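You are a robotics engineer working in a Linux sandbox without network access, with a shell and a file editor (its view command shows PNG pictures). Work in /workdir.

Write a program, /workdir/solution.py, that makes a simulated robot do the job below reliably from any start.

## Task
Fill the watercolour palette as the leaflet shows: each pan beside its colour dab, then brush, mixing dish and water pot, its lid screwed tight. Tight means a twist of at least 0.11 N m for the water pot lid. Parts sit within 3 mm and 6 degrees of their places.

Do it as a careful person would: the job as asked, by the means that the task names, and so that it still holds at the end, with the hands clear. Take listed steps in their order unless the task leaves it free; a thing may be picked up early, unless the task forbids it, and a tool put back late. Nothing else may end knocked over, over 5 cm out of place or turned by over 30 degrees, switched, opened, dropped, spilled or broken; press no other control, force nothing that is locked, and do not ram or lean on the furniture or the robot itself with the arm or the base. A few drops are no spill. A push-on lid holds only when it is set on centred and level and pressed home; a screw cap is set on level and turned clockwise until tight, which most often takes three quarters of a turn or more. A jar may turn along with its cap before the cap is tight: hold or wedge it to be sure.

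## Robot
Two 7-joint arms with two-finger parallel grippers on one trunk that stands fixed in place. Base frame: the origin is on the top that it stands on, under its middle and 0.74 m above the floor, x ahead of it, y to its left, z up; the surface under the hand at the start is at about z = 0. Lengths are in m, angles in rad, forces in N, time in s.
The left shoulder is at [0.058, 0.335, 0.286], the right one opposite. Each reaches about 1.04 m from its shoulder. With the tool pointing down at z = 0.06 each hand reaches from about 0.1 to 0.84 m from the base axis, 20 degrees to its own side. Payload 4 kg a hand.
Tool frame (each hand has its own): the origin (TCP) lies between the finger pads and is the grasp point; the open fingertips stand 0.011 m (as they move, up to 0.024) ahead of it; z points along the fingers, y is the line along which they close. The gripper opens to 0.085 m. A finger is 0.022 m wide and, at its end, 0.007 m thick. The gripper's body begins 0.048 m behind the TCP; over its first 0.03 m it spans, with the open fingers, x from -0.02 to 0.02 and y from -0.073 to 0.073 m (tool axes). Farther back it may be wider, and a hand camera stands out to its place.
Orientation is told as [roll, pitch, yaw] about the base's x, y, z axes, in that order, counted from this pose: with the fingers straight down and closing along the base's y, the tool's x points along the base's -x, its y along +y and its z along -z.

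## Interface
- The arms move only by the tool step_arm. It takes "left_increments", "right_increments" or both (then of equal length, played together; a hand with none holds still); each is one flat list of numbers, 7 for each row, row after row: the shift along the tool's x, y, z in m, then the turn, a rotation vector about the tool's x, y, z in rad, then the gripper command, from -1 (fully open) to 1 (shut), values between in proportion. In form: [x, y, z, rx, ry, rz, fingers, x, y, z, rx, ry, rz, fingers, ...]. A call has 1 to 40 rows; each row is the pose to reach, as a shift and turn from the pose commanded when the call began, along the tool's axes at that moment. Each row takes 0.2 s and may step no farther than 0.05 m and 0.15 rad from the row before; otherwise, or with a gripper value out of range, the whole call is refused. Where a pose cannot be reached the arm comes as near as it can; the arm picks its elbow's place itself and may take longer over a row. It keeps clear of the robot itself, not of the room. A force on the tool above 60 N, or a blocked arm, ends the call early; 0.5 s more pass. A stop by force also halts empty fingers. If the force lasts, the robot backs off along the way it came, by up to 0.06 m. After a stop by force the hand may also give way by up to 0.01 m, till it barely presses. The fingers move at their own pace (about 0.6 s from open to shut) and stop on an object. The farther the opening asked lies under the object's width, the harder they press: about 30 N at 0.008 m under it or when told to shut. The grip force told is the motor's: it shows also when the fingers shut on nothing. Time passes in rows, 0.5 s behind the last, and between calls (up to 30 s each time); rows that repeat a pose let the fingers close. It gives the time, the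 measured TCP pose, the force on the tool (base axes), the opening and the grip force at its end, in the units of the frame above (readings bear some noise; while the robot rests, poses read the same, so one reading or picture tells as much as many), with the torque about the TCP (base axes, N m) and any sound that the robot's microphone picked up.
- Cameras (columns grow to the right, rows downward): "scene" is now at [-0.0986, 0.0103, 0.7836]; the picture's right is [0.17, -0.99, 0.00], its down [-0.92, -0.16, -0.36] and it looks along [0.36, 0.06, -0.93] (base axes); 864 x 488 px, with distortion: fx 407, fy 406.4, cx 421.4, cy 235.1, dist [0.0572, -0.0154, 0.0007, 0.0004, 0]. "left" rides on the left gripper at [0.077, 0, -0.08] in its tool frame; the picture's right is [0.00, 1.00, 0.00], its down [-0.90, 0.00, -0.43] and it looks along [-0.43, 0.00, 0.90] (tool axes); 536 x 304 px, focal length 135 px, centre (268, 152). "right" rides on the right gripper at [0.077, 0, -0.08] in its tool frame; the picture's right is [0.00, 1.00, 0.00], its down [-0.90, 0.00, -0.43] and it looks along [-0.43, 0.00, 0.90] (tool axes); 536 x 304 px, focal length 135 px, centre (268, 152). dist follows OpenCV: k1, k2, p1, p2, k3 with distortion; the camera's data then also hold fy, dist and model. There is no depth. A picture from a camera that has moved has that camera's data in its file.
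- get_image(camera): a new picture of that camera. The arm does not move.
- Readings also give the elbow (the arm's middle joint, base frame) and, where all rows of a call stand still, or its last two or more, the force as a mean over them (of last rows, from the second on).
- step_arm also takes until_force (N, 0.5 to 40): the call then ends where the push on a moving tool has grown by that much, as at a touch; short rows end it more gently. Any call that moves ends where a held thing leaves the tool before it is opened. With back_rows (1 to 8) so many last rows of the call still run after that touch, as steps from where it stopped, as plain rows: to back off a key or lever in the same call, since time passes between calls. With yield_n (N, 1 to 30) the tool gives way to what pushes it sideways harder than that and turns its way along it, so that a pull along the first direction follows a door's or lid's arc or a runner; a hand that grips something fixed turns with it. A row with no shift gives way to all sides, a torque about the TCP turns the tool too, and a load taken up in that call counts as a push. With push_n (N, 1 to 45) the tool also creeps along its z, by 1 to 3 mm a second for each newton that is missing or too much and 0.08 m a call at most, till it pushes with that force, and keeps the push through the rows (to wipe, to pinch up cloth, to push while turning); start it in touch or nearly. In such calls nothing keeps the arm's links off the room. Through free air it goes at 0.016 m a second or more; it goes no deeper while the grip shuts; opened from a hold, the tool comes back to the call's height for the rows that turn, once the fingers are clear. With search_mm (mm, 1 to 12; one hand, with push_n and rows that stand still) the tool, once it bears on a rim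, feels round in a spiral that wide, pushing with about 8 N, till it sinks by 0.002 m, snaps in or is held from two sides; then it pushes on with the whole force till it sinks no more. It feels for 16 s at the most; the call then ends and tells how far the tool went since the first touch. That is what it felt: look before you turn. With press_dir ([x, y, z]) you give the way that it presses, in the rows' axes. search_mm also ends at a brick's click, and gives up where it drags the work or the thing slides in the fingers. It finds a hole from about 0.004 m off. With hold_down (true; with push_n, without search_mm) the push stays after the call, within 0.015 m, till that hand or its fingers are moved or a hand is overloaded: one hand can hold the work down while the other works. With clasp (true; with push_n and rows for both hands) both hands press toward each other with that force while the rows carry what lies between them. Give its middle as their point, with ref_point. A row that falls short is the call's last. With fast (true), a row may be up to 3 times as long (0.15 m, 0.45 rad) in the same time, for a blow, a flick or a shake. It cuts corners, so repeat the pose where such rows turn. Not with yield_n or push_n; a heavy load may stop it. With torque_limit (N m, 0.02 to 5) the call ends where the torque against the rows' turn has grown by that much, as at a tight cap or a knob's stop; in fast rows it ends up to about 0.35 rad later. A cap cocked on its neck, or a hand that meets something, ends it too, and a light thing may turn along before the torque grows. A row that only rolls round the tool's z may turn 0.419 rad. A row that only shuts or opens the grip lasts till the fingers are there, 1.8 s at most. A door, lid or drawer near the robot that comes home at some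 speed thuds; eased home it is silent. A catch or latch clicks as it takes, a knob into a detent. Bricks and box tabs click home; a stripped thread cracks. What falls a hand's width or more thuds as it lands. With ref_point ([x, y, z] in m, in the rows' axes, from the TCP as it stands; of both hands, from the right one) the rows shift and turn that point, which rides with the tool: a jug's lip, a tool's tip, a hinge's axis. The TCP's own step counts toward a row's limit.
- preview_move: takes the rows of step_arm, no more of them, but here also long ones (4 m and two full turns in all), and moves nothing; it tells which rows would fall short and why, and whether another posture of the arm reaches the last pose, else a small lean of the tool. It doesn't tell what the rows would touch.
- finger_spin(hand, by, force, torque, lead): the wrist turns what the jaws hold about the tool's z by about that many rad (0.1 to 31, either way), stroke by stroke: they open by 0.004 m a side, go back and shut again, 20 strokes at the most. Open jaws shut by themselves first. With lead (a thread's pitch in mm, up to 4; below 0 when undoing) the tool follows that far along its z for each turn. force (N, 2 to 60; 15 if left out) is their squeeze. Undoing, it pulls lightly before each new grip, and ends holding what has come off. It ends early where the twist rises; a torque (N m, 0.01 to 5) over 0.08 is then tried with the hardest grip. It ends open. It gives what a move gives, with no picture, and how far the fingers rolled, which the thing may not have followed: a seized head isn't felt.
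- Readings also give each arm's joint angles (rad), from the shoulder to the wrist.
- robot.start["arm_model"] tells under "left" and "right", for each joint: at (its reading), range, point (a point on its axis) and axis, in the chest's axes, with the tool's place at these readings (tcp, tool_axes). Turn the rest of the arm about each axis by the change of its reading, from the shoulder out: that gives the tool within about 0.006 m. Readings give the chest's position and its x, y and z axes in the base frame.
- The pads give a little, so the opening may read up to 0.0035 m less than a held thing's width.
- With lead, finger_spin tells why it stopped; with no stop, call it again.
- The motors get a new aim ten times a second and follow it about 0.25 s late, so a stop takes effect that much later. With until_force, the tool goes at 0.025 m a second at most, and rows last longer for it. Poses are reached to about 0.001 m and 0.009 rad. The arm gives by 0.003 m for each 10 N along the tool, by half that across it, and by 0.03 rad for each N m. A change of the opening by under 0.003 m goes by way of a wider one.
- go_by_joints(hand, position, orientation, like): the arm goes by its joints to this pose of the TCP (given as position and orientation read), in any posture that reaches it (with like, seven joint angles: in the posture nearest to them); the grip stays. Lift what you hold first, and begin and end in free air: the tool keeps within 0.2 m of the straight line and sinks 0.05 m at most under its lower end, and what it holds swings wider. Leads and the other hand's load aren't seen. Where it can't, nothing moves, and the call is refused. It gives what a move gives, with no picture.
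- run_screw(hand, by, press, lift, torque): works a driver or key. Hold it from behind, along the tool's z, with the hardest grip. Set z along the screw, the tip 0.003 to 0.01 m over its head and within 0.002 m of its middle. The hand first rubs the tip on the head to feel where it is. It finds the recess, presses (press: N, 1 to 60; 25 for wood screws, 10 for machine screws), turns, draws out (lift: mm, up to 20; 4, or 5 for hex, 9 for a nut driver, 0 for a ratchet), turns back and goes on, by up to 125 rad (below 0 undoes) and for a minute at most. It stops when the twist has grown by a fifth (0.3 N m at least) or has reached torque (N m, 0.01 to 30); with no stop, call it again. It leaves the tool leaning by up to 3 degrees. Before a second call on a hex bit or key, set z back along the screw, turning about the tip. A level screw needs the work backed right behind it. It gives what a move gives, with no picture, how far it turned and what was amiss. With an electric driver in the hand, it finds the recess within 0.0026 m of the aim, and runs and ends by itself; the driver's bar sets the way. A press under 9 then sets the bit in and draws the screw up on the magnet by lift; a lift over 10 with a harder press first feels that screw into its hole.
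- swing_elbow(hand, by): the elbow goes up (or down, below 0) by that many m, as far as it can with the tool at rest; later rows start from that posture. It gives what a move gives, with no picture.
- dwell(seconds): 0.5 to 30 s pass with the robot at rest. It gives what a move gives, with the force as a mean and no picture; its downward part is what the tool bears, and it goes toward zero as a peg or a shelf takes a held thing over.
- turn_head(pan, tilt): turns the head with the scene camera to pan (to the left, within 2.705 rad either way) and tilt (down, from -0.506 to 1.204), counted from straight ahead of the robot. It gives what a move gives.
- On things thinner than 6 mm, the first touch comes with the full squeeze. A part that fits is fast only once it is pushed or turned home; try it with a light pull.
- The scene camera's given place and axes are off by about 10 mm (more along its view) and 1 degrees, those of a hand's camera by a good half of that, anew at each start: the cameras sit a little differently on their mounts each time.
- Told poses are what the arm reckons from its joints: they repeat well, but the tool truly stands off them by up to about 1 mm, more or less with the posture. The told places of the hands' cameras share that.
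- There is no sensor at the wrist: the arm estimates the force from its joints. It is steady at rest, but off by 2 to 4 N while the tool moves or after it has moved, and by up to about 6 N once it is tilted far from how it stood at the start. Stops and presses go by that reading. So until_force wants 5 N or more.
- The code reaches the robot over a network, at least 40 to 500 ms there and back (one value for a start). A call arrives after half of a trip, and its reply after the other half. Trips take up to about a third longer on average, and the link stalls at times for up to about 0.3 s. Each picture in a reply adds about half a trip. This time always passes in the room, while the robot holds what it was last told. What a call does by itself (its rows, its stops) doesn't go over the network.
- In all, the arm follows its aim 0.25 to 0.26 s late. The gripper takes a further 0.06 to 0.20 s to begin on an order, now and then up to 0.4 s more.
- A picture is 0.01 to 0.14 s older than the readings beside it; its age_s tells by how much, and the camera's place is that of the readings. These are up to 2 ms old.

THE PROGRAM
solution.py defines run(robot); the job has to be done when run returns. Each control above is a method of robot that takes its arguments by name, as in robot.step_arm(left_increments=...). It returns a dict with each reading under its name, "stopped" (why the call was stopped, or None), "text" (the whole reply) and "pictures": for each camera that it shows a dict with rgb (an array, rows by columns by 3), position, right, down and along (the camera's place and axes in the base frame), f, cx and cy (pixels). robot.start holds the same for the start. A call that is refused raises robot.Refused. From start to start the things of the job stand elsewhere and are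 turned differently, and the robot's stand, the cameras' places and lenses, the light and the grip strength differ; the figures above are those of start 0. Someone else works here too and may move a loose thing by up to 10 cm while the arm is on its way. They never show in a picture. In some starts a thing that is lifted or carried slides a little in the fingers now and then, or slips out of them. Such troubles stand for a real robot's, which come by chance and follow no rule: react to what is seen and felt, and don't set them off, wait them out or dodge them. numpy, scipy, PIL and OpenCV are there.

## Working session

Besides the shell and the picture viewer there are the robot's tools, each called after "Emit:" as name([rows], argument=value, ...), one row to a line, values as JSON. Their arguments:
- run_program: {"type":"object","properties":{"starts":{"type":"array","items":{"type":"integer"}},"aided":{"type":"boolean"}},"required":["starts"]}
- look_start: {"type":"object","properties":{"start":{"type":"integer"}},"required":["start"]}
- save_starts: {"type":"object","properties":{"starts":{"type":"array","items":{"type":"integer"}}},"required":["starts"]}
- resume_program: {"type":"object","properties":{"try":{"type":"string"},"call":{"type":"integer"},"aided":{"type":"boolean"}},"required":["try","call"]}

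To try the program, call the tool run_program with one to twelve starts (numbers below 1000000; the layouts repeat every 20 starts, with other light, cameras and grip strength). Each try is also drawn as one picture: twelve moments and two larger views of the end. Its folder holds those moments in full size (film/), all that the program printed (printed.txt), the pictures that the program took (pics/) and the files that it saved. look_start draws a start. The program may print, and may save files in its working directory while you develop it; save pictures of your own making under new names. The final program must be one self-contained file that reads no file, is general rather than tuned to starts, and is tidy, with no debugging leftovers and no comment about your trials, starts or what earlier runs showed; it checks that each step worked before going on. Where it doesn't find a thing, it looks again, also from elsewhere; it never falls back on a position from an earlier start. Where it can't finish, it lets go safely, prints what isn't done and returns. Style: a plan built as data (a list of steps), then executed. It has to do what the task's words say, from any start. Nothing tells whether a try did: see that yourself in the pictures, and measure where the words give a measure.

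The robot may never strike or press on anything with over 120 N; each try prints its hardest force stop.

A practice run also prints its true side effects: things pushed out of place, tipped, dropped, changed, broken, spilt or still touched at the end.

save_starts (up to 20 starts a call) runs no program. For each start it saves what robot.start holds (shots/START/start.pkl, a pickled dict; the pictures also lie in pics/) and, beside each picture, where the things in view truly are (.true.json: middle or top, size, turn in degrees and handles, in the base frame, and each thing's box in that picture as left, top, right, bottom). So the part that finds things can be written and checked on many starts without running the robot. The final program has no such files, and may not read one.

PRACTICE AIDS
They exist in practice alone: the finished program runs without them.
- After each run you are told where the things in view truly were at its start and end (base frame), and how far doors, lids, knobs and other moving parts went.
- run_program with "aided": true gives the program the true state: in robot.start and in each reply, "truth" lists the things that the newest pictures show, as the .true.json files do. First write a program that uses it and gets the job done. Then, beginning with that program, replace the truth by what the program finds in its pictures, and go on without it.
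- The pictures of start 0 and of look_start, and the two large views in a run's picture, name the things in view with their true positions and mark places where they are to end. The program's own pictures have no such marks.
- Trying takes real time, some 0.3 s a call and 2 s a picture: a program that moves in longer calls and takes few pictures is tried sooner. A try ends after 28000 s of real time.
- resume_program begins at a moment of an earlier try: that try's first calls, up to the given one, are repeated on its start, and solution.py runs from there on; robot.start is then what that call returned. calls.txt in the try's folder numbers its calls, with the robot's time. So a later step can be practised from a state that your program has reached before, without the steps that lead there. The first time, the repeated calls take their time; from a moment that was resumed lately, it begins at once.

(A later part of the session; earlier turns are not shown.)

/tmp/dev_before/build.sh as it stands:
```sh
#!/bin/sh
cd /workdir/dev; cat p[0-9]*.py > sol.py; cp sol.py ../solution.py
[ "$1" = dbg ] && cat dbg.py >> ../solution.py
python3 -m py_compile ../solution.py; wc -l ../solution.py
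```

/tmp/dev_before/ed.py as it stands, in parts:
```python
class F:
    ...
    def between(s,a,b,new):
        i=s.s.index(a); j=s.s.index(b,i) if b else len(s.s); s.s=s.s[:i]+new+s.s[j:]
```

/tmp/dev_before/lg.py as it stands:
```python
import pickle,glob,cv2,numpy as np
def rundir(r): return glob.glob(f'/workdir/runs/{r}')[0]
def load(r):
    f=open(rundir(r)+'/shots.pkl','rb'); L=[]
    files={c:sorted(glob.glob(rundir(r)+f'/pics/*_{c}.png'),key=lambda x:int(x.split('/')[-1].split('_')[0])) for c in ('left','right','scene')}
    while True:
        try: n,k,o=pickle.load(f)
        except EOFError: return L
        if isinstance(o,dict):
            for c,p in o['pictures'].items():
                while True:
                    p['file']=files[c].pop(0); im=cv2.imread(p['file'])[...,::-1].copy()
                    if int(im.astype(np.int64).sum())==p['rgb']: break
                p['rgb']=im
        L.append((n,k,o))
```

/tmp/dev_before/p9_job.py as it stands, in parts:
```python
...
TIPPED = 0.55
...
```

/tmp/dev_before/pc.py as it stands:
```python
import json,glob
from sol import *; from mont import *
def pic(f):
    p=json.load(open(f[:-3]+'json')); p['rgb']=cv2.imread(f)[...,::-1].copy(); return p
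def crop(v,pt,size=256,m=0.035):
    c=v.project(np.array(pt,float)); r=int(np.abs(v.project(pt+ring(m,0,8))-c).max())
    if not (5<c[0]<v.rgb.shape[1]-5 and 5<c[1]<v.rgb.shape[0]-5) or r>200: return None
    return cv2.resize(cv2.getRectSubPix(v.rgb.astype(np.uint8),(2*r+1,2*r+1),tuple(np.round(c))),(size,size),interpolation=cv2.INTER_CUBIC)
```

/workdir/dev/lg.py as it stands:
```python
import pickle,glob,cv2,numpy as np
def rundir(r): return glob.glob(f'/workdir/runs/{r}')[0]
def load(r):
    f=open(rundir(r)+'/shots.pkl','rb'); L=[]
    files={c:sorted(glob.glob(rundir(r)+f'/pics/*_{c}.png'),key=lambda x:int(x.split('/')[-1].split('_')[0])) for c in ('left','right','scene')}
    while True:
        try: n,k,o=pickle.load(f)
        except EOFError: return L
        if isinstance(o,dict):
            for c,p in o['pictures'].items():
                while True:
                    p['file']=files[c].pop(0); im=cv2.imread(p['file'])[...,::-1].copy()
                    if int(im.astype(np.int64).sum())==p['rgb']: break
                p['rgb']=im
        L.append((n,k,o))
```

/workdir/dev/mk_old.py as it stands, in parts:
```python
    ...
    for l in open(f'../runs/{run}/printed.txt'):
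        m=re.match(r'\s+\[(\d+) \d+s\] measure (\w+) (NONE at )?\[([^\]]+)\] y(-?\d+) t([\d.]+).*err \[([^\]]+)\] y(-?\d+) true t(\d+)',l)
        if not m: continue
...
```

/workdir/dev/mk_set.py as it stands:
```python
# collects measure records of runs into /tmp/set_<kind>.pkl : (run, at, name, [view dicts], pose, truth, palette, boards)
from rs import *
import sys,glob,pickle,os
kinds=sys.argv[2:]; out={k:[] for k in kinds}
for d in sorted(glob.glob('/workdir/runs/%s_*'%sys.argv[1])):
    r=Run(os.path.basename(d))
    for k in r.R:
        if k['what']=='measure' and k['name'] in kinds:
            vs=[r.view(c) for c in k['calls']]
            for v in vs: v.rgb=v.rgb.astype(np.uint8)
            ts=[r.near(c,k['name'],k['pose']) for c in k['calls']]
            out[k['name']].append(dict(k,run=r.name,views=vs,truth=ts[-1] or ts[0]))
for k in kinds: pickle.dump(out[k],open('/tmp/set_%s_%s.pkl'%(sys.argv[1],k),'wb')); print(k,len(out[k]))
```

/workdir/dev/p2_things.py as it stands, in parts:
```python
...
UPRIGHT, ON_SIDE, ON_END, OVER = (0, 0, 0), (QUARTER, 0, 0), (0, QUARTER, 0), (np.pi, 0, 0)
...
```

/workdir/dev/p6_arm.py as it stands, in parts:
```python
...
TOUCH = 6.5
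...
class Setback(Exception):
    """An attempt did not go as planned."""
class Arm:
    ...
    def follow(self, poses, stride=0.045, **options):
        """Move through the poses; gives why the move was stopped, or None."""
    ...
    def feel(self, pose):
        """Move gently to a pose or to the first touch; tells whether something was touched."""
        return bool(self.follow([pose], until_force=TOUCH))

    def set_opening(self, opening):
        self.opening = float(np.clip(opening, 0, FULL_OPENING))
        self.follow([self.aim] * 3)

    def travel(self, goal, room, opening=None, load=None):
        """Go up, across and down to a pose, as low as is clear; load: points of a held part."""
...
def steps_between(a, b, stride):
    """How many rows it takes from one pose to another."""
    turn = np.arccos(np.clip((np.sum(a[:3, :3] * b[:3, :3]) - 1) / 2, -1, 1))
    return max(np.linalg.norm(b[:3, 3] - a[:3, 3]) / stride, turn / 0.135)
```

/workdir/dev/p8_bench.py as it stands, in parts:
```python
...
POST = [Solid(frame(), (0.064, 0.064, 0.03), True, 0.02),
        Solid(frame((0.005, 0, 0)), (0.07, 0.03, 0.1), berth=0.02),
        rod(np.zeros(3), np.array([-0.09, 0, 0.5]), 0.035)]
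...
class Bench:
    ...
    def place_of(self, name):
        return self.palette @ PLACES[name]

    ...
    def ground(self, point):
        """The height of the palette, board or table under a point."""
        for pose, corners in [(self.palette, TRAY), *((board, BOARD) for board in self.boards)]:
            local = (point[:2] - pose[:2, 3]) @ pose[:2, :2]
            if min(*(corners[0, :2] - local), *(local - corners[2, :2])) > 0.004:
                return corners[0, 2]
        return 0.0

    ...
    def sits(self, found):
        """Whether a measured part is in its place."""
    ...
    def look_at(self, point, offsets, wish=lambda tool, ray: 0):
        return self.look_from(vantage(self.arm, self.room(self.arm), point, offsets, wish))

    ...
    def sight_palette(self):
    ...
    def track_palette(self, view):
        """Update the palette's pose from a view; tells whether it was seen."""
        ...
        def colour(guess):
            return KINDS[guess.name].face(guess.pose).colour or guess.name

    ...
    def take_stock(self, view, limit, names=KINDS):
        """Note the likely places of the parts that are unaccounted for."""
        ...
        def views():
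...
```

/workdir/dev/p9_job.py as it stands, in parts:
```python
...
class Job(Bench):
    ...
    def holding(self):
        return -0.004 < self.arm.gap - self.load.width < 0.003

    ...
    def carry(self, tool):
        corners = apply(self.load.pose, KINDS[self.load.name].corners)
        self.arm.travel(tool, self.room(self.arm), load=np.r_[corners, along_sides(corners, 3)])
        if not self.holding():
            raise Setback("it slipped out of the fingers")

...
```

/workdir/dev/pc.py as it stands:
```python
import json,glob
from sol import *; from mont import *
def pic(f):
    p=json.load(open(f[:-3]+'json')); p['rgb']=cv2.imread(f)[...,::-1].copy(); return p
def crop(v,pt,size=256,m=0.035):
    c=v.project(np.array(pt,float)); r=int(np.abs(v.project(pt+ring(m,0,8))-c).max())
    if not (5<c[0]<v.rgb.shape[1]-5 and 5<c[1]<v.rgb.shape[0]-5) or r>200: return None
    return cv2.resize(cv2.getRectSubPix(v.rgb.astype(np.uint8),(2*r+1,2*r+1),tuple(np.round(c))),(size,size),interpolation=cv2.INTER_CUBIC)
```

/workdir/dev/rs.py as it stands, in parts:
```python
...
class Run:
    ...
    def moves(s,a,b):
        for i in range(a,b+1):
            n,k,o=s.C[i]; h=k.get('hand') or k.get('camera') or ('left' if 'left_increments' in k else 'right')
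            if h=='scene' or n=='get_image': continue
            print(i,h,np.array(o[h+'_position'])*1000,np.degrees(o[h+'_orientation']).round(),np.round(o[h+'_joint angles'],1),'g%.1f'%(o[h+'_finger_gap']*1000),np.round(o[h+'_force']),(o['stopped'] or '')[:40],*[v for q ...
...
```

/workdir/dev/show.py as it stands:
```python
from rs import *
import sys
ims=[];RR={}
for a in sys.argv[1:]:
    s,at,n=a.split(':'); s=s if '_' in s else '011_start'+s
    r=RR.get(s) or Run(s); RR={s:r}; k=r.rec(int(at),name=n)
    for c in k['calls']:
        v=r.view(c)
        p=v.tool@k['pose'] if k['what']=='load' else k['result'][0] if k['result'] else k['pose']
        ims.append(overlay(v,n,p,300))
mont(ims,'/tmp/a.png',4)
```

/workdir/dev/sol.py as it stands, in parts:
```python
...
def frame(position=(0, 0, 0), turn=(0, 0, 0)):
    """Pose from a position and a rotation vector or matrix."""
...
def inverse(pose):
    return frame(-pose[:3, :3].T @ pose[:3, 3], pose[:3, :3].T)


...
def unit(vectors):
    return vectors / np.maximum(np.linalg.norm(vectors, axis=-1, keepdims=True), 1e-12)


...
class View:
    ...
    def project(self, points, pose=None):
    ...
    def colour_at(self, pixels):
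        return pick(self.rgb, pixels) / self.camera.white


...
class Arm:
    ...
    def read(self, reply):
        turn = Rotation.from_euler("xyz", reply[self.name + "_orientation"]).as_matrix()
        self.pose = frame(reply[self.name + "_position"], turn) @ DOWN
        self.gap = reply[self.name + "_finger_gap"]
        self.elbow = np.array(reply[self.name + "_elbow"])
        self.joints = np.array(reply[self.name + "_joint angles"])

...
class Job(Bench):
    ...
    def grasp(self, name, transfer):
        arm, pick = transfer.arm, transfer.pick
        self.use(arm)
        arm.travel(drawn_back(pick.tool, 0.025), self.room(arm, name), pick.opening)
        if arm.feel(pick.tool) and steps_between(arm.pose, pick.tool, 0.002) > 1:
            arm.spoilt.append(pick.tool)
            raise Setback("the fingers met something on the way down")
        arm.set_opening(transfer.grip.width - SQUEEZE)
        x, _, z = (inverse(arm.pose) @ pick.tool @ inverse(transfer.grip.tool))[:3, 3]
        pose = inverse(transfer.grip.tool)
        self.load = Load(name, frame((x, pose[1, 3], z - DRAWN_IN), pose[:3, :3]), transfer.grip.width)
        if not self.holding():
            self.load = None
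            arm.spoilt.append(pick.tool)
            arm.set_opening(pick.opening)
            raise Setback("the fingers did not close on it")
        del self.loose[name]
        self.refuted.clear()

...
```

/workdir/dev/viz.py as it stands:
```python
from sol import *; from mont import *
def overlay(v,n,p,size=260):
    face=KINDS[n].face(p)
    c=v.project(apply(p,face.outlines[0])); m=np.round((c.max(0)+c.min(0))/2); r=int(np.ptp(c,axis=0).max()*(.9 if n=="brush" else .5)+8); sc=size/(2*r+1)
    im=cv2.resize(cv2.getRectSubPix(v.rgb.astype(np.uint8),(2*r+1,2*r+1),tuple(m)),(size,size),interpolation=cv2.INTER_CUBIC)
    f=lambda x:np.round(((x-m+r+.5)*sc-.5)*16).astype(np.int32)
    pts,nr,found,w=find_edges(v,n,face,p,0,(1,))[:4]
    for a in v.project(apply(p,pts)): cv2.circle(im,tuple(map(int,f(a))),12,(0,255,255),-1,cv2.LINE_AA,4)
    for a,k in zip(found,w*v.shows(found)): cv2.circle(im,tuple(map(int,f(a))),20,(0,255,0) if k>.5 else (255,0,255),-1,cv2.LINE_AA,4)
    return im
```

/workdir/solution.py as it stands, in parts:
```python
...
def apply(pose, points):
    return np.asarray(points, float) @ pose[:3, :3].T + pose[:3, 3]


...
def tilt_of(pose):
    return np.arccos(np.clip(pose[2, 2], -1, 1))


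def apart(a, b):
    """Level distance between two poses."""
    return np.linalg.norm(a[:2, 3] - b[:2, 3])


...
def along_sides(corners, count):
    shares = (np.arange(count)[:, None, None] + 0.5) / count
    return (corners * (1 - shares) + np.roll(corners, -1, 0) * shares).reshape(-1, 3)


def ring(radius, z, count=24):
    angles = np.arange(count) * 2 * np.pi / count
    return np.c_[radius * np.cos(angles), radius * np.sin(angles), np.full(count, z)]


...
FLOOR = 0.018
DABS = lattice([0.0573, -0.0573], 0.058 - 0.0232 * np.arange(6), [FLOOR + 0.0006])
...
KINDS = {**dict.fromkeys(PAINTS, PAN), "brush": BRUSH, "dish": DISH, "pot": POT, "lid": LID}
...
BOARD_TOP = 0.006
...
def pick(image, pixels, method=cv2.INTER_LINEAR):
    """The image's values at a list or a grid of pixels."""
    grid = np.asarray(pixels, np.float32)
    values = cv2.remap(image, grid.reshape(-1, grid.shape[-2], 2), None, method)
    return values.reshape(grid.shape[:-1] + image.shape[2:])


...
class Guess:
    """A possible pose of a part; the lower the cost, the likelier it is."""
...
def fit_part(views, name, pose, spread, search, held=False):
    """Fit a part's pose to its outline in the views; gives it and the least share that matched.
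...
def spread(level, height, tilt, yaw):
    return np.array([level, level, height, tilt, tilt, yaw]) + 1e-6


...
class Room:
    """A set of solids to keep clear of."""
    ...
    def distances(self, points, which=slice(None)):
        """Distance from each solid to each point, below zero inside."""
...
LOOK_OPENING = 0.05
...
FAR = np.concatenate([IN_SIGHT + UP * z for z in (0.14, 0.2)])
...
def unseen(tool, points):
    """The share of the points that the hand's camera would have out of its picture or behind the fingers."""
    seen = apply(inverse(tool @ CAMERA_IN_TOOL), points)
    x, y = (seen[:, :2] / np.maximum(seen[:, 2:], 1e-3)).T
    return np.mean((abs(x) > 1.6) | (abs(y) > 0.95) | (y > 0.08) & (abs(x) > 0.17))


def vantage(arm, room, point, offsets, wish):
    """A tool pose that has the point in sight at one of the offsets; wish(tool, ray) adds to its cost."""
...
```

```bash
cd /workdir && S() { tr -s ' ' | cut -c1-130; }; grep -B9 -A1 "fingers met" runs/013_start35/printed.txt | S; grep -B3 -A4 "fingers met" runs/013_start54/printed.txt | S; cd dev; python3 - <<'E' | tr -s ' '
from rs import *
import re
for s in (35,54):
    t=open('/workdir/runs/013_start%d/printed.txt'%s).read(); i=int(re.findall(r'\[(\d+) \d+s\]',t[:t.index('fingers met')])[-1])
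    r=Run('013_start%d'%s); r.moves(i+1,i+4)
E
```

```text
 [479 974s] measure brown [280.5 172.4 26.4] y-0 t16.8 c0.25 | err [ 1.5 -2.6 2.4] y1 true t0
 [479 974s] measure grey [280.5 149.6 26.7] y-0 t16.0 c0.14 | err [ 1.5 -2.4 2.7] y1 true t0
 [479 974s] measure black [279.4 129.2 23.6] y179 t5.5 c0.04 | err [ 0.4 0.2 -0.4] y0 true t0
 [479 974s] measure brush [311.1 178.8 31.8] y0 t3.6 c0.17 | err [0.1 0.8 1.8] y1 true t9
 [483 983s] measure yellow [342.1 243.6 23.3] y-1 t4.8 c0.09 | err [ 0.1 -0.4 -0.7] y0 true t0
 [483 983s] plan ochre left w30 lean20/0 play9 c1.1/2.7 STAGE 2.8s
 [487 991s] measure ochre [280.9 199.5 25.6] y-1 t6.0 c0.37 | err [0.9 0.5 1.6] y0 true t0
 [487 991s] measure brown [279.1 175. 23.6] y-1 t1.2 c0.04 | err [ 0.1 -0. -0.4] y0 true t0
 [487 991s] plan ochre left w30 lean0/0 play9 c0.8/2.5 STAGE 2.2s
inspect yellow orange red pink purple blue teal green ochre brown grey black brush: the fingers met something on the way down
 [494 1007s] measure yellow [342.3 243.8 23.6] y-1 t1.8 c0.06 | err [ 0.3 -0.2 -0.4] y-0 true t0
 [287 511s] plan grey left w19 lean0/0 play14 c0.8/2.0 0.5s
 [292 520s] measure grey [345.3 382.8 12.2] y-91 t0.7 c0.00 | err [ 0.3 -0.2 0.2] y-0 true t0
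 [292 520s] plan grey left w19 lean0/0 play14 c0.8/1.8 0.4s
put grey: the fingers met something on the way down
 [295 526s] plan grey left w30 lean0/0 play14 c0.6/2.1 0.6s
 [299 532s] measure grey [345. 382.9 11.8] y-91 t0.6 c0.02 | err [-0. -0.1 -0.2] y0 true t0
 [299 532s] measure black [384.8 386.1 11.7] y-158 t2.3 c0.02 | err [-0.2 0.1 -0.3] y-0 true t0
 [299 532s] plan grey left w30 lean0/0 play14 c0.6/1.9 0.5s
488 left [280. 195.6 71.8] [-0. -0. 89.] [ 0.5 0.4 -0. 2.4 0. 0.3 1. ] g39.6 [ 1. -1. 2.] 
489 left [279.7 195.7 50.5] [-0. -0. 89.] [ 0.5 0.4 -0. 2.5 0. 0.2 1. ] g39.6 [ 0. -1. 3.] stopped in row 1 (left hand): the force 
490 left [280.3 196.4 85.8] [-0. 0. 89.] [ 0.5 0.3 -0. 2.4 0. 0.4 1. ] g39.6 [ 0. -1. -0.] 
491 left [292.2 253.3 124.4] [ 0. -20. 179.] [ 0.5 0.4 0.4 2.1 -0.2 1. 0.1] g50.4 [ 2. -2. -1.] 
293 left [344.6 379.8 59.5] [ -0. -0. -91.] [ 0.6 0.7 1.1 2.4 -1. 0.7 -0.3] g32.8 [-0. -0. -1.] 
294 left [345.3 380.1 40.4] [ -0. -0. -91.] [ 0.5 0.7 1. 2.4 -1.1 0.7 -0.2] g32.8 [-3. 0. 0.] stopped in row 1 (left hand): the force 
295 left [345.2 379.9 75.4] [ 0. -0. -91.] [ 0.6 0.6 1.2 2.4 -0.9 0.7 -0.3] g32.8 [-0. -1. -1.] 
296 left [344.6 362.7 91.7] [ -0. -0. -91.] [ 0.8 0.6 1.2 2.3 -0.9 0.8 -0.4] g50.0 [-0. -1. -1.] 
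```

```bash
cd /workdir/dev && cat > e7.py <<'E'
from ed import F
with F('p6_arm.py') as f:
    f.between('''        """Move gently to a pose or to the first touch''','''    def set_opening(''','''        """Move gently toward a pose; tells whether a touch, felt twice, stopped the hand short of it."""
        return all(self.follow([pose], until_force=TOUCH) and steps_between(self.pose, pose, short) > 1
                   for short in (0.004, 0.002))

''')
with F('p8_bench.py') as f:
    f.between('''        point = guess.pose[:3, 3]
        misses = ''','''    def take_stock(''','''        point = guess.pose[:3, 3]
        misses = [apart(miss.pose, guess.pose) < 0.015 for miss in self.refuted if colour(miss) == colour(guess)]
        levels = {self.ground(beside) for beside in point + ring(0.03, 0, 8)}
        unpropped = 0.2 < tilt_of(guess.pose) < 1 and levels in ({0}, {BOARD_TOP})
        like_a_cell = colour(guess) in ("white", "grey") and self.ground(point) == FLOOR
        by_fixture = Room(POST + self.fixtures).distances(point[None]).min() < 0.012
        doubt = 2.5 * sum(misses) + 2 * unpropped + 3 * like_a_cell + 1.5 * by_fixture
        return doubt + (colour(guess) == "white") * (1.2 + min(len(misses), 2) + 2 * (point[0] < 0.1))

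''')
    f.r('''        if self.sits(found):
''','''        if self.sits(found) or self.sits_as_well(views, found):
''')
    f.r('''    def room(self''','''    def sits_as_well(self, views, found):
        """Whether a part that is measured just off its place fits the views no worse when put there."""
        place = self.place_of(found.name)
        if apart(found.pose, place) > 0.005 or tilt_of(found.pose) > TIPPED:
            return False
        pose, matched = fit_part(views, found.name, place, spread(0.0007, 0.0002, 0.005, 0.02), 1)
        return 1 - matched < found.cost + 0.04 and self.sits(Guess(found.name, pose, 0))

    def room(self''')
    f.r('if guess.cost < 2.5 and not','if guess.cost + self.doubt(guess) < 2.5 and not')
    f.r('''    def doubt(self''','''    def find_palette(self):
        """Look for the palette's dabs from above it, or else with the head."""
        view = self.look_at(self.palette[:3, 3], FAR, lambda tool, ray: 4 * unseen(tool, apply(self.palette, DABS)))
        if not self.track_palette(view):
            self.sight_palette()
            raise Setback("the palette has moved")

    def doubt(self''')
with F('p9_job.py') as f:
    f.r('''        if not self.track_palette(views[-1]):
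            self.sight_palette()
            raise Setback("the palette has moved")
''','''        if not any(self.track_palette(view) for view in reversed(views)):
            self.find_palette()
''')
    f.between('''                self.carry(vantage(''','''                continue
            tool = self.palette''','''                self.find_palette()
''')
    f.r('if arm.feel(pick.tool) and steps_between(arm.pose, pick.tool, 0.002) > 1:','if arm.feel(pick.tool) or steps_between(arm.pose, pick.tool, 0.0025) > 1:')
    f.r('ATTEMPTS = 12','ATTEMPTS = 20')
    f.between('''    def carry(self, tool):''','''        if not self.holding():
            raise Setback("it slipped out of the fingers")

    def release''','''    def travel(self, arm, tool, opening=None):
        """Move a hand to a pose; one that holds a part keeps its grip."""
        if self.load is None or arm is not self.arm:
            return super().travel(arm, tool, opening)
        corners = apply(self.load.pose, KINDS[self.load.name].corners)
        arm.travel(tool, self.room(arm), load=np.r_[corners, along_sides(corners, 3)])
''')
    f.r('self.carry(','self.travel(arm, ',0)
with F('p8_bench.py') as f:
    f.r('arm.travel(arm.home, self.room(arm), LOOK_OPENING)','self.travel(arm, arm.home, LOOK_OPENING)')
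    f.r('self.arm.travel(tool, self.room(self.arm), opening)','self.travel(self.arm, tool, opening)')
    f.r('''    def park(''','''    def travel(self, arm, tool, opening=None):
        arm.travel(tool, self.room(arm), opening)

    def park(''')
with F('dbg.py') as f: f.r('ATTEMPTS = 6','ATTEMPTS = 10'); f.r('s.t > 1700','s.t > 2000')
E
python3 e7.py; ./build.sh dbg; cat >> ../solution.py <<'E'
PLAN = [("survey",), ("put", "dish"), ("put", "pot"), ("put", "lid"), ("inspect", "dish", "lid"), ("withdraw",)]
E
```

```text
2006 ../solution.py
```

Emit:
resume_program(try="014_start26", call=145, aided=true)

```text
start 26: the program ran to its end; ended at 1496 s after 660 calls; force stops 0; side effects: none; picture: runs/015_start26/film.png
truly, at the start (base frame, m): paint pan middle [0.446, 0.397, 0.012], turned -162.0 degrees; paint pan middle [0.164, 0.288, 0.006], turned -29.0 degrees; paint pan middle [0.177, -0.022, 0.006], turned -174.0 degrees; paint pan middle [0.34, 0.429, 0.012], turned 30.0 degrees; paint pan middle [0.271, -0.287, 0.006], turned -76.0 degrees; paint pan middle [0.32, 0.31, 0.012], turned 92.0 degrees; paint pan middle [0.389, 0.313, 0.012], turned -174.0 degrees; paint pan middle [0.153, 0.419, 0.006], turned 80.0 degrees; paint pan middle [0.18, -0.118, 0.006], turned -94.0 degrees; paint pan middle [0.283, 0.475, 0.012], turned 117.0 degrees; paint pan middle [0.387, 0.47, 0.012], turned -174.0 degrees; pocket brush middle [0.416, -0.125, 0.018], turned -89.0 degrees; square water pot middle [0.355, -0.027, 0.024], turned -113.0 degrees; mixing dish middle [0.408, -0.3, 0.008], turned 64.0 degrees; water pot lid middle [0.307, -0.142, 0.012], turned -162.0 degrees; paint parts board middle [0.333, -0.116, 0.01], turned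 -89.0 degrees
truly, at the end (base frame, m): paint pan middle [0.446, 0.397, 0.012], turned -162.0 degrees; paint pan middle [0.164, 0.288, 0.006], turned -29.0 degrees; paint pan middle [0.177, -0.022, 0.006], turned -174.0 degrees; paint pan middle [0.34, 0.429, 0.012], turned 30.0 degrees; paint pan middle [0.271, -0.287, 0.006], turned -76.0 degrees; paint pan middle [0.32, 0.31, 0.012], turned 92.0 degrees; paint pan middle [0.389, 0.313, 0.012], turned -174.0 degrees; paint pan middle [0.18, -0.118, 0.006], turned -94.0 degrees; paint pan middle [0.283, 0.475, 0.012], turned 117.0 degrees; paint pan middle [0.387, 0.47, 0.012], turned -174.0 degrees; pocket brush middle [0.416, -0.125, 0.018], turned -89.0 degrees; square water pot middle [0.341, 0.073, 0.036], turned 90.0 degrees; mixing dish middle [0.279, 0.073, 0.026], turned -21.0 degrees; water pot lid middle [0.14, -0.181, 0.006], turned 110.0 degrees; yellow t-shirt middle [0.311, -0.429, 0.036], its own corners (two of the hem, then the upper outer ends) [[0.23, -0.384, 0.002], [0.398, -0.359, 0.012], [0.376, -0.414, 0.001], [0.276, -0.429, 0.001]], the middle of its top edge [0.399, -0.489, 0.006], 19% lying open; paint parts board middle [0.336, 0.415, 0.005], turned -91.0 degrees
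          
                                                                                                                                
                                                                                                                                
                                                                                                                                
                                                                                                                                
                                                                                                                                
                                                                                                                                
                                                                                                                                
                                                                                                                                
                                                                                                                                
                                                                                                                                
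                                                                                                                                
                                                                                                                                
                                                                                                                                
                                                                                                                                
                                                                                                                                
                                                                                                                                
                                                                                                                                
                                                                                                                                
                                                                                                                                
calls 660 sim 1496.2 real 1583 cpu 86
```

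```bash
cd /workdir && grep -E "^[a-zA-Z]|STOP|lid|lower|plan (dish|pot)|spin" runs/015_start26/printed.txt | grep -v "load lid" | tr -s ' ' | sed -E 's/y-?[0-9]+ //g; s/palette \[.*//; s/stock 5.5.*(lid\([^ ]*).*/stock \1/' | cut -c1-120 | head -40
```

```text
 [34 414s] stock lid(155,-178)1.7
 [34 414s] plan dish right w44 lean1/0 plac0.6/1.1 0.4s
 [42 434s] plan dish right w44 lean60/30 plac3.0/5.0 STAGE 0.9s
 [58 467s] plan dish right w44 lean42/45 plac1.4/3.1 STAGE 0.8s
 [69 490s] plan dish right w44 lean0/0 plac0.6/1.0 0.3s
 [77 503s] plan dish right w44 lean60/30 plac3.0/4.7 STAGE 0.8s
 [91 531s] plan dish right w44 lean52/45 plac2.1/4.6 STAGE 1.3s
put dish: it does not sit in its place
 [103 555s] plan dish right w44 lean0/0 plac0.6/1.0 0.3s
 [107 561s] plan dish right w44 lean0/0 plac0.6/0.9 0.2s
 [116 578s] lower True [-0. 0.2 0.4] 
 [122 585s] plan pot right w36 lean0/0 plac0.4/0.6 0.1s
 [130 598s] plan pot right w36 lean0/0 plac2.6/2.8 STAGE 1.3s
 [143 625s] plan pot right w36 lean0/0 plac2.6/3.0 STAGE 1.3s
 [157 653s] plan pot right w36 lean45/45 plac1.6/3.2 STAGE 0.2s
 [168 677s] plan pot right w36 lean0/0 plac0.4/0.7 0.0s
 [172 683s] plan pot right w36 lean0/0 plac0.4/0.6 0.0s
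 [180 697s] lower True [0.7 0. 0.2] 
 [186 704s] plan lid right w34 lean15/15 plac0.4/1.3 STAGE 0.5s
 [190 713s] measure lid [ 154.4 -179.9 6.3] t172.3 c0.22 | err [-0.6 0.1 0.3] true t180
 [197 730s] measure lid [ 155.2 -180.4 5.1] t176.0 c0.30 | err [ 0.2 -0.4 -0.9] true t180
 [197 730s] plan lid left w34 lean60/30 plac3.0/4.7 STAGE 0.4s
 [212 762s] measure lid [ 142.2 -175.7 13.5] t11.2 c0.37 | err [-0.8 0.3 -3.5] true t84
 [212 762s] plan lid left w34 lean11/0 plac0.0/0.9 0.1s
put lid: the fingers did not close on it
 [217 772s] plan lid left w34 lean11/0 plac0.0/0.9 0.0s
 [221 776s] measure lid [ 144. -175.7 14.6] t91.4 c0.42 | err [ 1. 0.3 -2.4] true t84
 [225 782s] measure lid [ 141.6 -175.3 13.3] t32.0 c0.37 | err [-1.4 0.7 -3.7] true t84
 [225 782s] plan lid left w34 lean13/30 plac1.0/1.5 STAGE 0.4s
put lid: the fingers did not close on it
 [234 799s] measure lid [ 146.7 -166.4 16. ] t88.4 c0.35 | err [-0.3 -0.4 -1. ] true t87
 [234 799s] plan lid left w34 lean15/15 plac2.0/2.7 STAGE 3.5s
 [249 834s] measure lid [ 137.4 -176.9 16.3] t83.1 c0.32 | err [-0.6 0.1 -0.7] true t84
 [249 834s] plan lid left w34 lean53/30 plac1.2/2.8 STAGE 1.0s
 [260 860s] plan lid left w34 lean15/15 plac0.4/0.6 STAGE 0.2s
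 [264 864s] measure lid [ 138.1 -180.7 5.4] t6.4 c0.13 | err [-0.9 -0.7 -0.6] true t0
 [264 864s] plan lid left w34 lean15/15 plac0.4/0.6 STAGE 0.2s
 [273 880s] plan lid left w34 lean15/15 plac0.4/0.6 STAGE 0.2s
 [277 885s] measure lid [ 139.8 -180.9 5.1] t4.9 c0.13 | err [-1.2 -0.9 -0.9] true t0
 [277 885s] plan lid left w34 lean15/15 plac0.4/0.6 STAGE 0.2s
```

```bash
cd /workdir && grep -E "measure (dish|pot)" runs/015_start26/printed.txt | tr -s ' ' | cut -c1-110 | head -16; cd dev; python3 - <<'E' | tr -s ' '
from rs import *
r=Run('015_start26'); r.moves(60,69); r.moves(134,138);r.moves(147,152)
E
```

```text
 [38 428s] measure dish [ 410. -315.1 7.3] y76 t178.7 c0.29 | err [-1. 0.9 -0.7] y14 true t180
 [42 434s] measure dish [ 410.5 -315.3 7.5] y117 t178.4 c0.18 | err [-0.5 0.7 -0.5] y-35 true t180
 [58 467s] measure dish [ 409.4 -313.9 22.1] y-21 t86.1 c0.47 | err [-0.6 1.1 0.1] y12 true t92
 [73 497s] measure dish [ 409.9 -314.7 7.1] y-135 t178.6 c0.32 | err [ -0.1 0.3 -14.9] y-12 true t92
 [77 503s] measure dish [ 409.9 -314.5 7.7] y-173 t178.2 c0.32 | err [ -0.1 0.5 -14.3] y40 true t92
 [91 531s] measure dish [ 410.9 -312.2 22.4] y147 t91.3 c0.49 | err [-0.1 0.8 0.4] y-3 true t90
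 [107 561s] measure dish [ 409.9 -314.5 7.6] y150 t1.2 c0.17 | err [-0.1 0.5 -0.4] y-38 true t0
 [122 585s] measure dish [278.1 73.4 25. ] y-121 t1.5 c0.17 | err [-0.9 0.4 -1. ] y-10 true t0
 [126 592s] measure pot [348.8 -59.3 23.2] y-6 t179.3 c0.64 | err [-0.2 0.7 -0.8] y24 true t90
 [130 598s] measure pot [350.6 -59.8 21.4] y154 t87.9 c0.54 | err [ 1.6 0.2 -2.6] y4 true t90
 [143 625s] measure pot [348.4 -60.3 24.4] y158 t90.2 c0.53 | err [-1.6 -0.3 0.4] y8 true t90
 [157 653s] measure pot [351.9 -61. 23.9] y61 t92.7 c0.47 | err [-0.1 0. -0.1] y0 true t90
 [172 683s] measure pot [349.9 -58.8 22.9] y150 t0.7 c0.23 | err [-0.1 1.2 -1.1] y0 true t0
 [186 704s] measure pot [341. 74.1 35. ] y180 t3.0 c0.15 | err [ 0. 1.1 -1. ] y-0 true t0
60 right [ 425.8 -318.3 56.5] [ 10. -41. 144.] [ 0.2 1.1 0.7 1.4 -0.6 1.6 0. ] g58.0 [ 1. -1. 3.] 
61 right [ 424. -320.1 31.5] [ 10. -41. 144.] [ 0.2 1.1 0.6 1.4 -0.6 1.6 0. ] g58.0 [ 1. -1. 3.] 
62 right [ 424.2 -320.5 31.5] [ 10. -41. 144.] [ 0.2 1.1 0.6 1.4 -0.6 1.6 0. ] g44.0 [ 1. -1. 2.] 
63 right [ 425.7 -318.2 56.7] [ 10. -41. 144.] [ 0.2 1.1 0.6 1.4 -0.6 1.6 0. ] g44.0 [2. 0. 1.] 
64 right [ 410.1 -307.4 80.5] [ 0. 45. 90.] [ 1.4 1.3 1.4 2. -0.6 1. -1.4] g44.0 [-0. -2. 2.] 
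65 right [ 410.2 -306.3 43.9] [ 0. 45. 90.] [ 1.3 1.4 1.3 2. -0.6 0.9 -1.4] g44.0 [-1. -1. 2.] 
66 right [ 410.5 -306.9 24.2] [ 0. 45. 90.] [ 1.3 1.4 1.3 2. -0.7 0.9 -1.4] g44.0 [-1. 0. 3.] stopped in row 1 (right hand): the force
67 right [ 410.6 -306.7 24.2] [ 0. 45. 90.] [ 1.3 1.4 1.3 2. -0.7 0.9 -1.4] g44.0 [-0. -0. 3.] stopped in row 1 (right hand): the force
68 right [ 410.6 -306.7 24.2] [ 0. 45. 90.] [ 1.3 1.4 1.3 2. -0.7 0.9 -1.4] g54.8 [-1. -0. 2.] 
69 right [ 409.9 -306.5 69.3] [ 0. 45. 90.] [ 1.4 1.3 1.3 2. -0.6 1. -1.4] g54.8 [ 1. -1. 1.] 
134 right [349.7 -57.6 68.6] [ 0. 0. -119.] [ 1. 0.6 0.3 2. -0.3 0.6 0.6] g36.0 [0. 1. 0.] 
135 right [351.5 -61. 62.7] [ 0. 0. 151.] [ 1.3 0.7 0.8 2. -0.7 0.7 -0.6] g36.0 [-0. 0. 3.] 
136 right [351.7 -60.8 43. ] [ 0. 0. 151.] [ 1.2 0.7 0.7 2. -0.8 0.7 -0.5] g36.0 [ 2. -2. 3.] stopped in row 1 (right hand): the force
137 right [351.8 -60.9 43. ] [ 0. 0. 150.] [ 1.2 0.7 0.7 2. -0.8 0.7 -0.5] g36.0 [ 2. -1. 4.] stopped in row 1 (right hand): the force
138 right [351.8 -60.9 42.9] [ 0. 0. 150.] [ 1.2 0.7 0.7 2. -0.8 0.7 -0.5] g46.0 [ 2. -1. 2.] 
147 right [349.9 -59.5 42.7] [ 0. 0. -118.] [ 0.9 0.6 0.3 2. -0.3 0.5 0.6] g36.4 [ 1. -1. 2.] 
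148 right [349.5 -59.2 68.1] [ 0. 0. -118.] [ 0.9 0.6 0.3 2. -0.3 0.6 0.6] g36.4 [ 1. -0. 2.] 
149 right [351.6 -61.2 63. ] [ 0. 0. 152.] [ 1.2 0.7 0.7 2. -0.7 0.7 -0.6] g36.4 [1. 0. 2.] 
150 right [352.1 -61.4 43. ] [ 0. 0. 152.] [ 1.2 0.7 0.7 2. -0.7 0.7 -0.6] g36.4 [ 1. -0. 3.] stopped in row 1 (right hand): the force
151 right [352.1 -61.2 43. ] [ 0. 0. 152.] [ 1.2 0.7 0.7 2. -0.7 0.6 -0.6] g36.4 [ 1. -0. 2.] stopped in row 1 (right hand): the force
152 right [351.9 -60.2 42.7] [ 0. 0. 152.] [ 1.2 0.7 0.7 2. -0.7 0.7 -0.6] g46.0 [2. 1. 2.] 
```

```bash
cd /workdir/dev && python3 show.py 015_start26:58:dish 015_start26:73:dish 015_start26:130:pot 015_start26:212:lid; python3 mk_set.py 015 pot dish
```

```text
pot 6
dish 8
```

View /tmp/a.png

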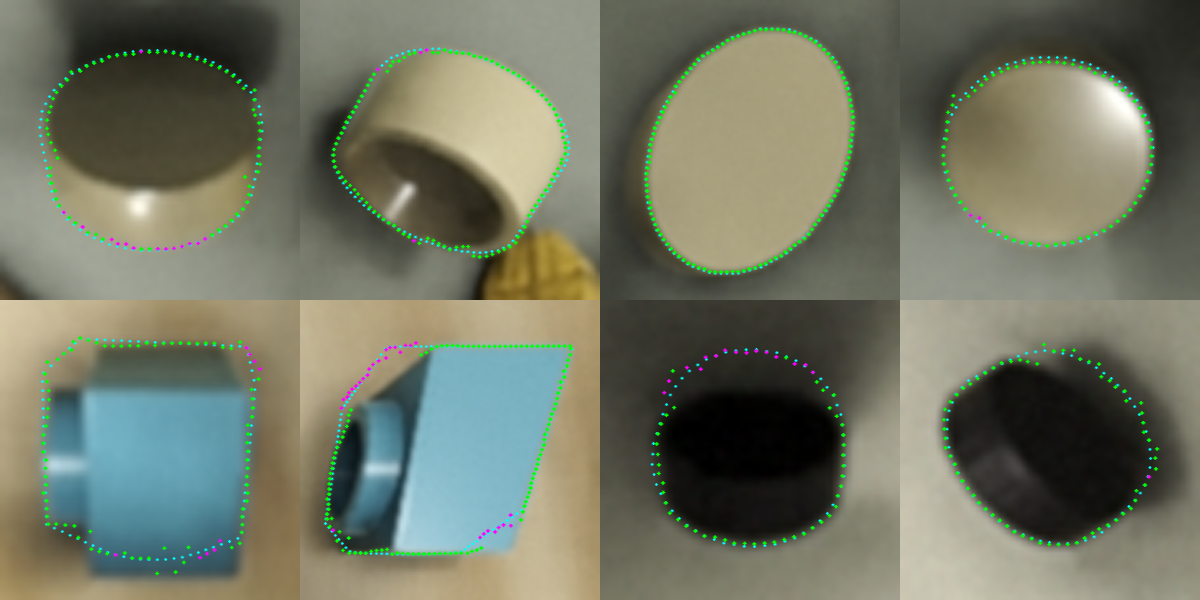

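```bash
cd /workdir/dev && cat > t_h2.py <<'E'
from rs import *
import pickle,sys
np.set_printoptions(precision=2)
for n in ('lid','dish'):
  kind=KINDS[n]; P={}; radius,height=kind.mouth
  for run in ('014','013')+(('015',) if n=='dish' else ()):
    for k in pickle.load(open('/tmp/set_%s_%s.pkl'%(run,n),'rb')):
        t=k['truth']
        if not t: continue
        p=k['result'][0] if k['result'] else k['pose']
        if np.linalg.norm(p[:3,3]-t['centre'])>.002: continue
        edge=45<t['tilt']<135
        if (edge and p[:3,2]@k['pose'][:3,2]<0) or (not edge and (tilt_of(p)>1.5)!=(t['tilt']>90)): p=p@frame(turn=OVER)
        for v in k['views']:
            v.rgb=v.rgb.astype(np.float32)
            eye=unit(apply(inverse(p),v.pose[:3,3]))
            ang=np.arctan2(-eye[1],-eye[0])+np.linspace(-1.5,1.5,20); row=[]
            for top in (1,.93):
                arcs=np.c_[radius*np.cos(ang),radius*np.sin(ang),np.full(20,np.copysign(height,eye[2]))]*np.linspace((.45,.45,1),(top,top,1),8)[:,None]
                L=np.log(v.colour_at(v.project(apply(p,arcs))).mean(-1)+.01)
                row+=[np.ptp(np.median(L-L[-1],1)),np.median(np.ptp(L.reshape(8,5,4).mean(2),axis=0))]
            P.setdefault(('open' if eye[2]*height>0 else 'shut','edge' if edge else 'flat'),[]).append(row+[abs(eye[2])])
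            v.rgb=None
  print(n)
  for key,a in P.items():
      a=np.array(a)
      if key[1]=='edge': print(' ',key,*a)
      else: print(' ',key,len(a),*np.percentile(a,[0,5,50,95,100],0))
E
python3 t_h2.py | tr -s ' '
```

```text
lid
 ('shut', 'flat') 86 [0.01 0.04 0.01 0.03 0.55] [0.04 0.06 0.03 0.04 0.71] [0.09 0.1 0.08 0.09 0.89] [0.17 0.18 0.15 0.17 0.95] [0.19 0.24 0.16 0.24 0.98]
 ('shut', 'edge') [0.32 0.27 0.13 0.11 0.5 ] [0.25 0.24 0.09 0.13 0.49] [0.1 0.17 0.05 0.1 0.62] [0.06 0.12 0.04 0.09 0.62] [0.06 0.14 0.06 0.14 0.63] [0.09 0.17 0.12 0.14 0.63]
 ('open', 'edge') [1.71 1.62 0.99 1.17 0.56] [1.67 1.57 1.08 1.18 0.57] [0.9 1.19 0.63 0.77 0.55] [0.86 0.9 0.69 0.77 0.55] [0.7 0.71 0.48 0.54 0.42] [0.6 0.98 0.63 0.59 0.43]
 ('open', 'flat') 12 [1.16 1.19 1.23 1.15 0.9 ] [1.19 1.29 1.26 1.26 0.91] [1.52 1.67 1.53 1.71 0.93] [2.67 2.73 2.46 2.61 0.95] [2.8 2.82 2.73 2.78 0.95]
dish
 ('open', 'flat') 90 [0.33 0.34 0.25 0.24 0.67] [0.52 0.54 0.4 0.41 0.78] [0.75 0.78 0.6 0.64 0.89] [1.13 1.16 0.99 1.03 0.93] [1.43 1.42 1.17 1.2 0.93]
 ('open', 'edge') [0.08 0.12 0.09 0.09 0.67] [0.11 0.16 0.05 0.09 0.57] [0.68 0.57 0.49 0.46 0.51] [0.74 0.58 0.43 0.5 0.5 ] [0.13 0.28 0.05 0.19 0.4 ] [0.12 0.34 0.12 0.18 0.44]
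 ('shut', 'edge') [0.18 0.28 0.09 0.17 0.56] [0.2 0.32 0.09 0.17 0.56] [0.11 0.13 0.08 0.13 0.67] [0.09 0.11 0.07 0.1 0.67] [0.25 0.26 0.18 0.16 0.7 ] [0.17 0.25 0.08 0.11 0.66]
 ('shut', 'flat') 14 [0.01 0.01 0.01 0.01 0.89] [0.01 0.01 0.01 0.01 0.89] [0.08 0.12 0.05 0.05 0.92] [0.23 0.25 0.2 0.19 0.95] [0.26 0.29 0.22 0.23 0.95]
```

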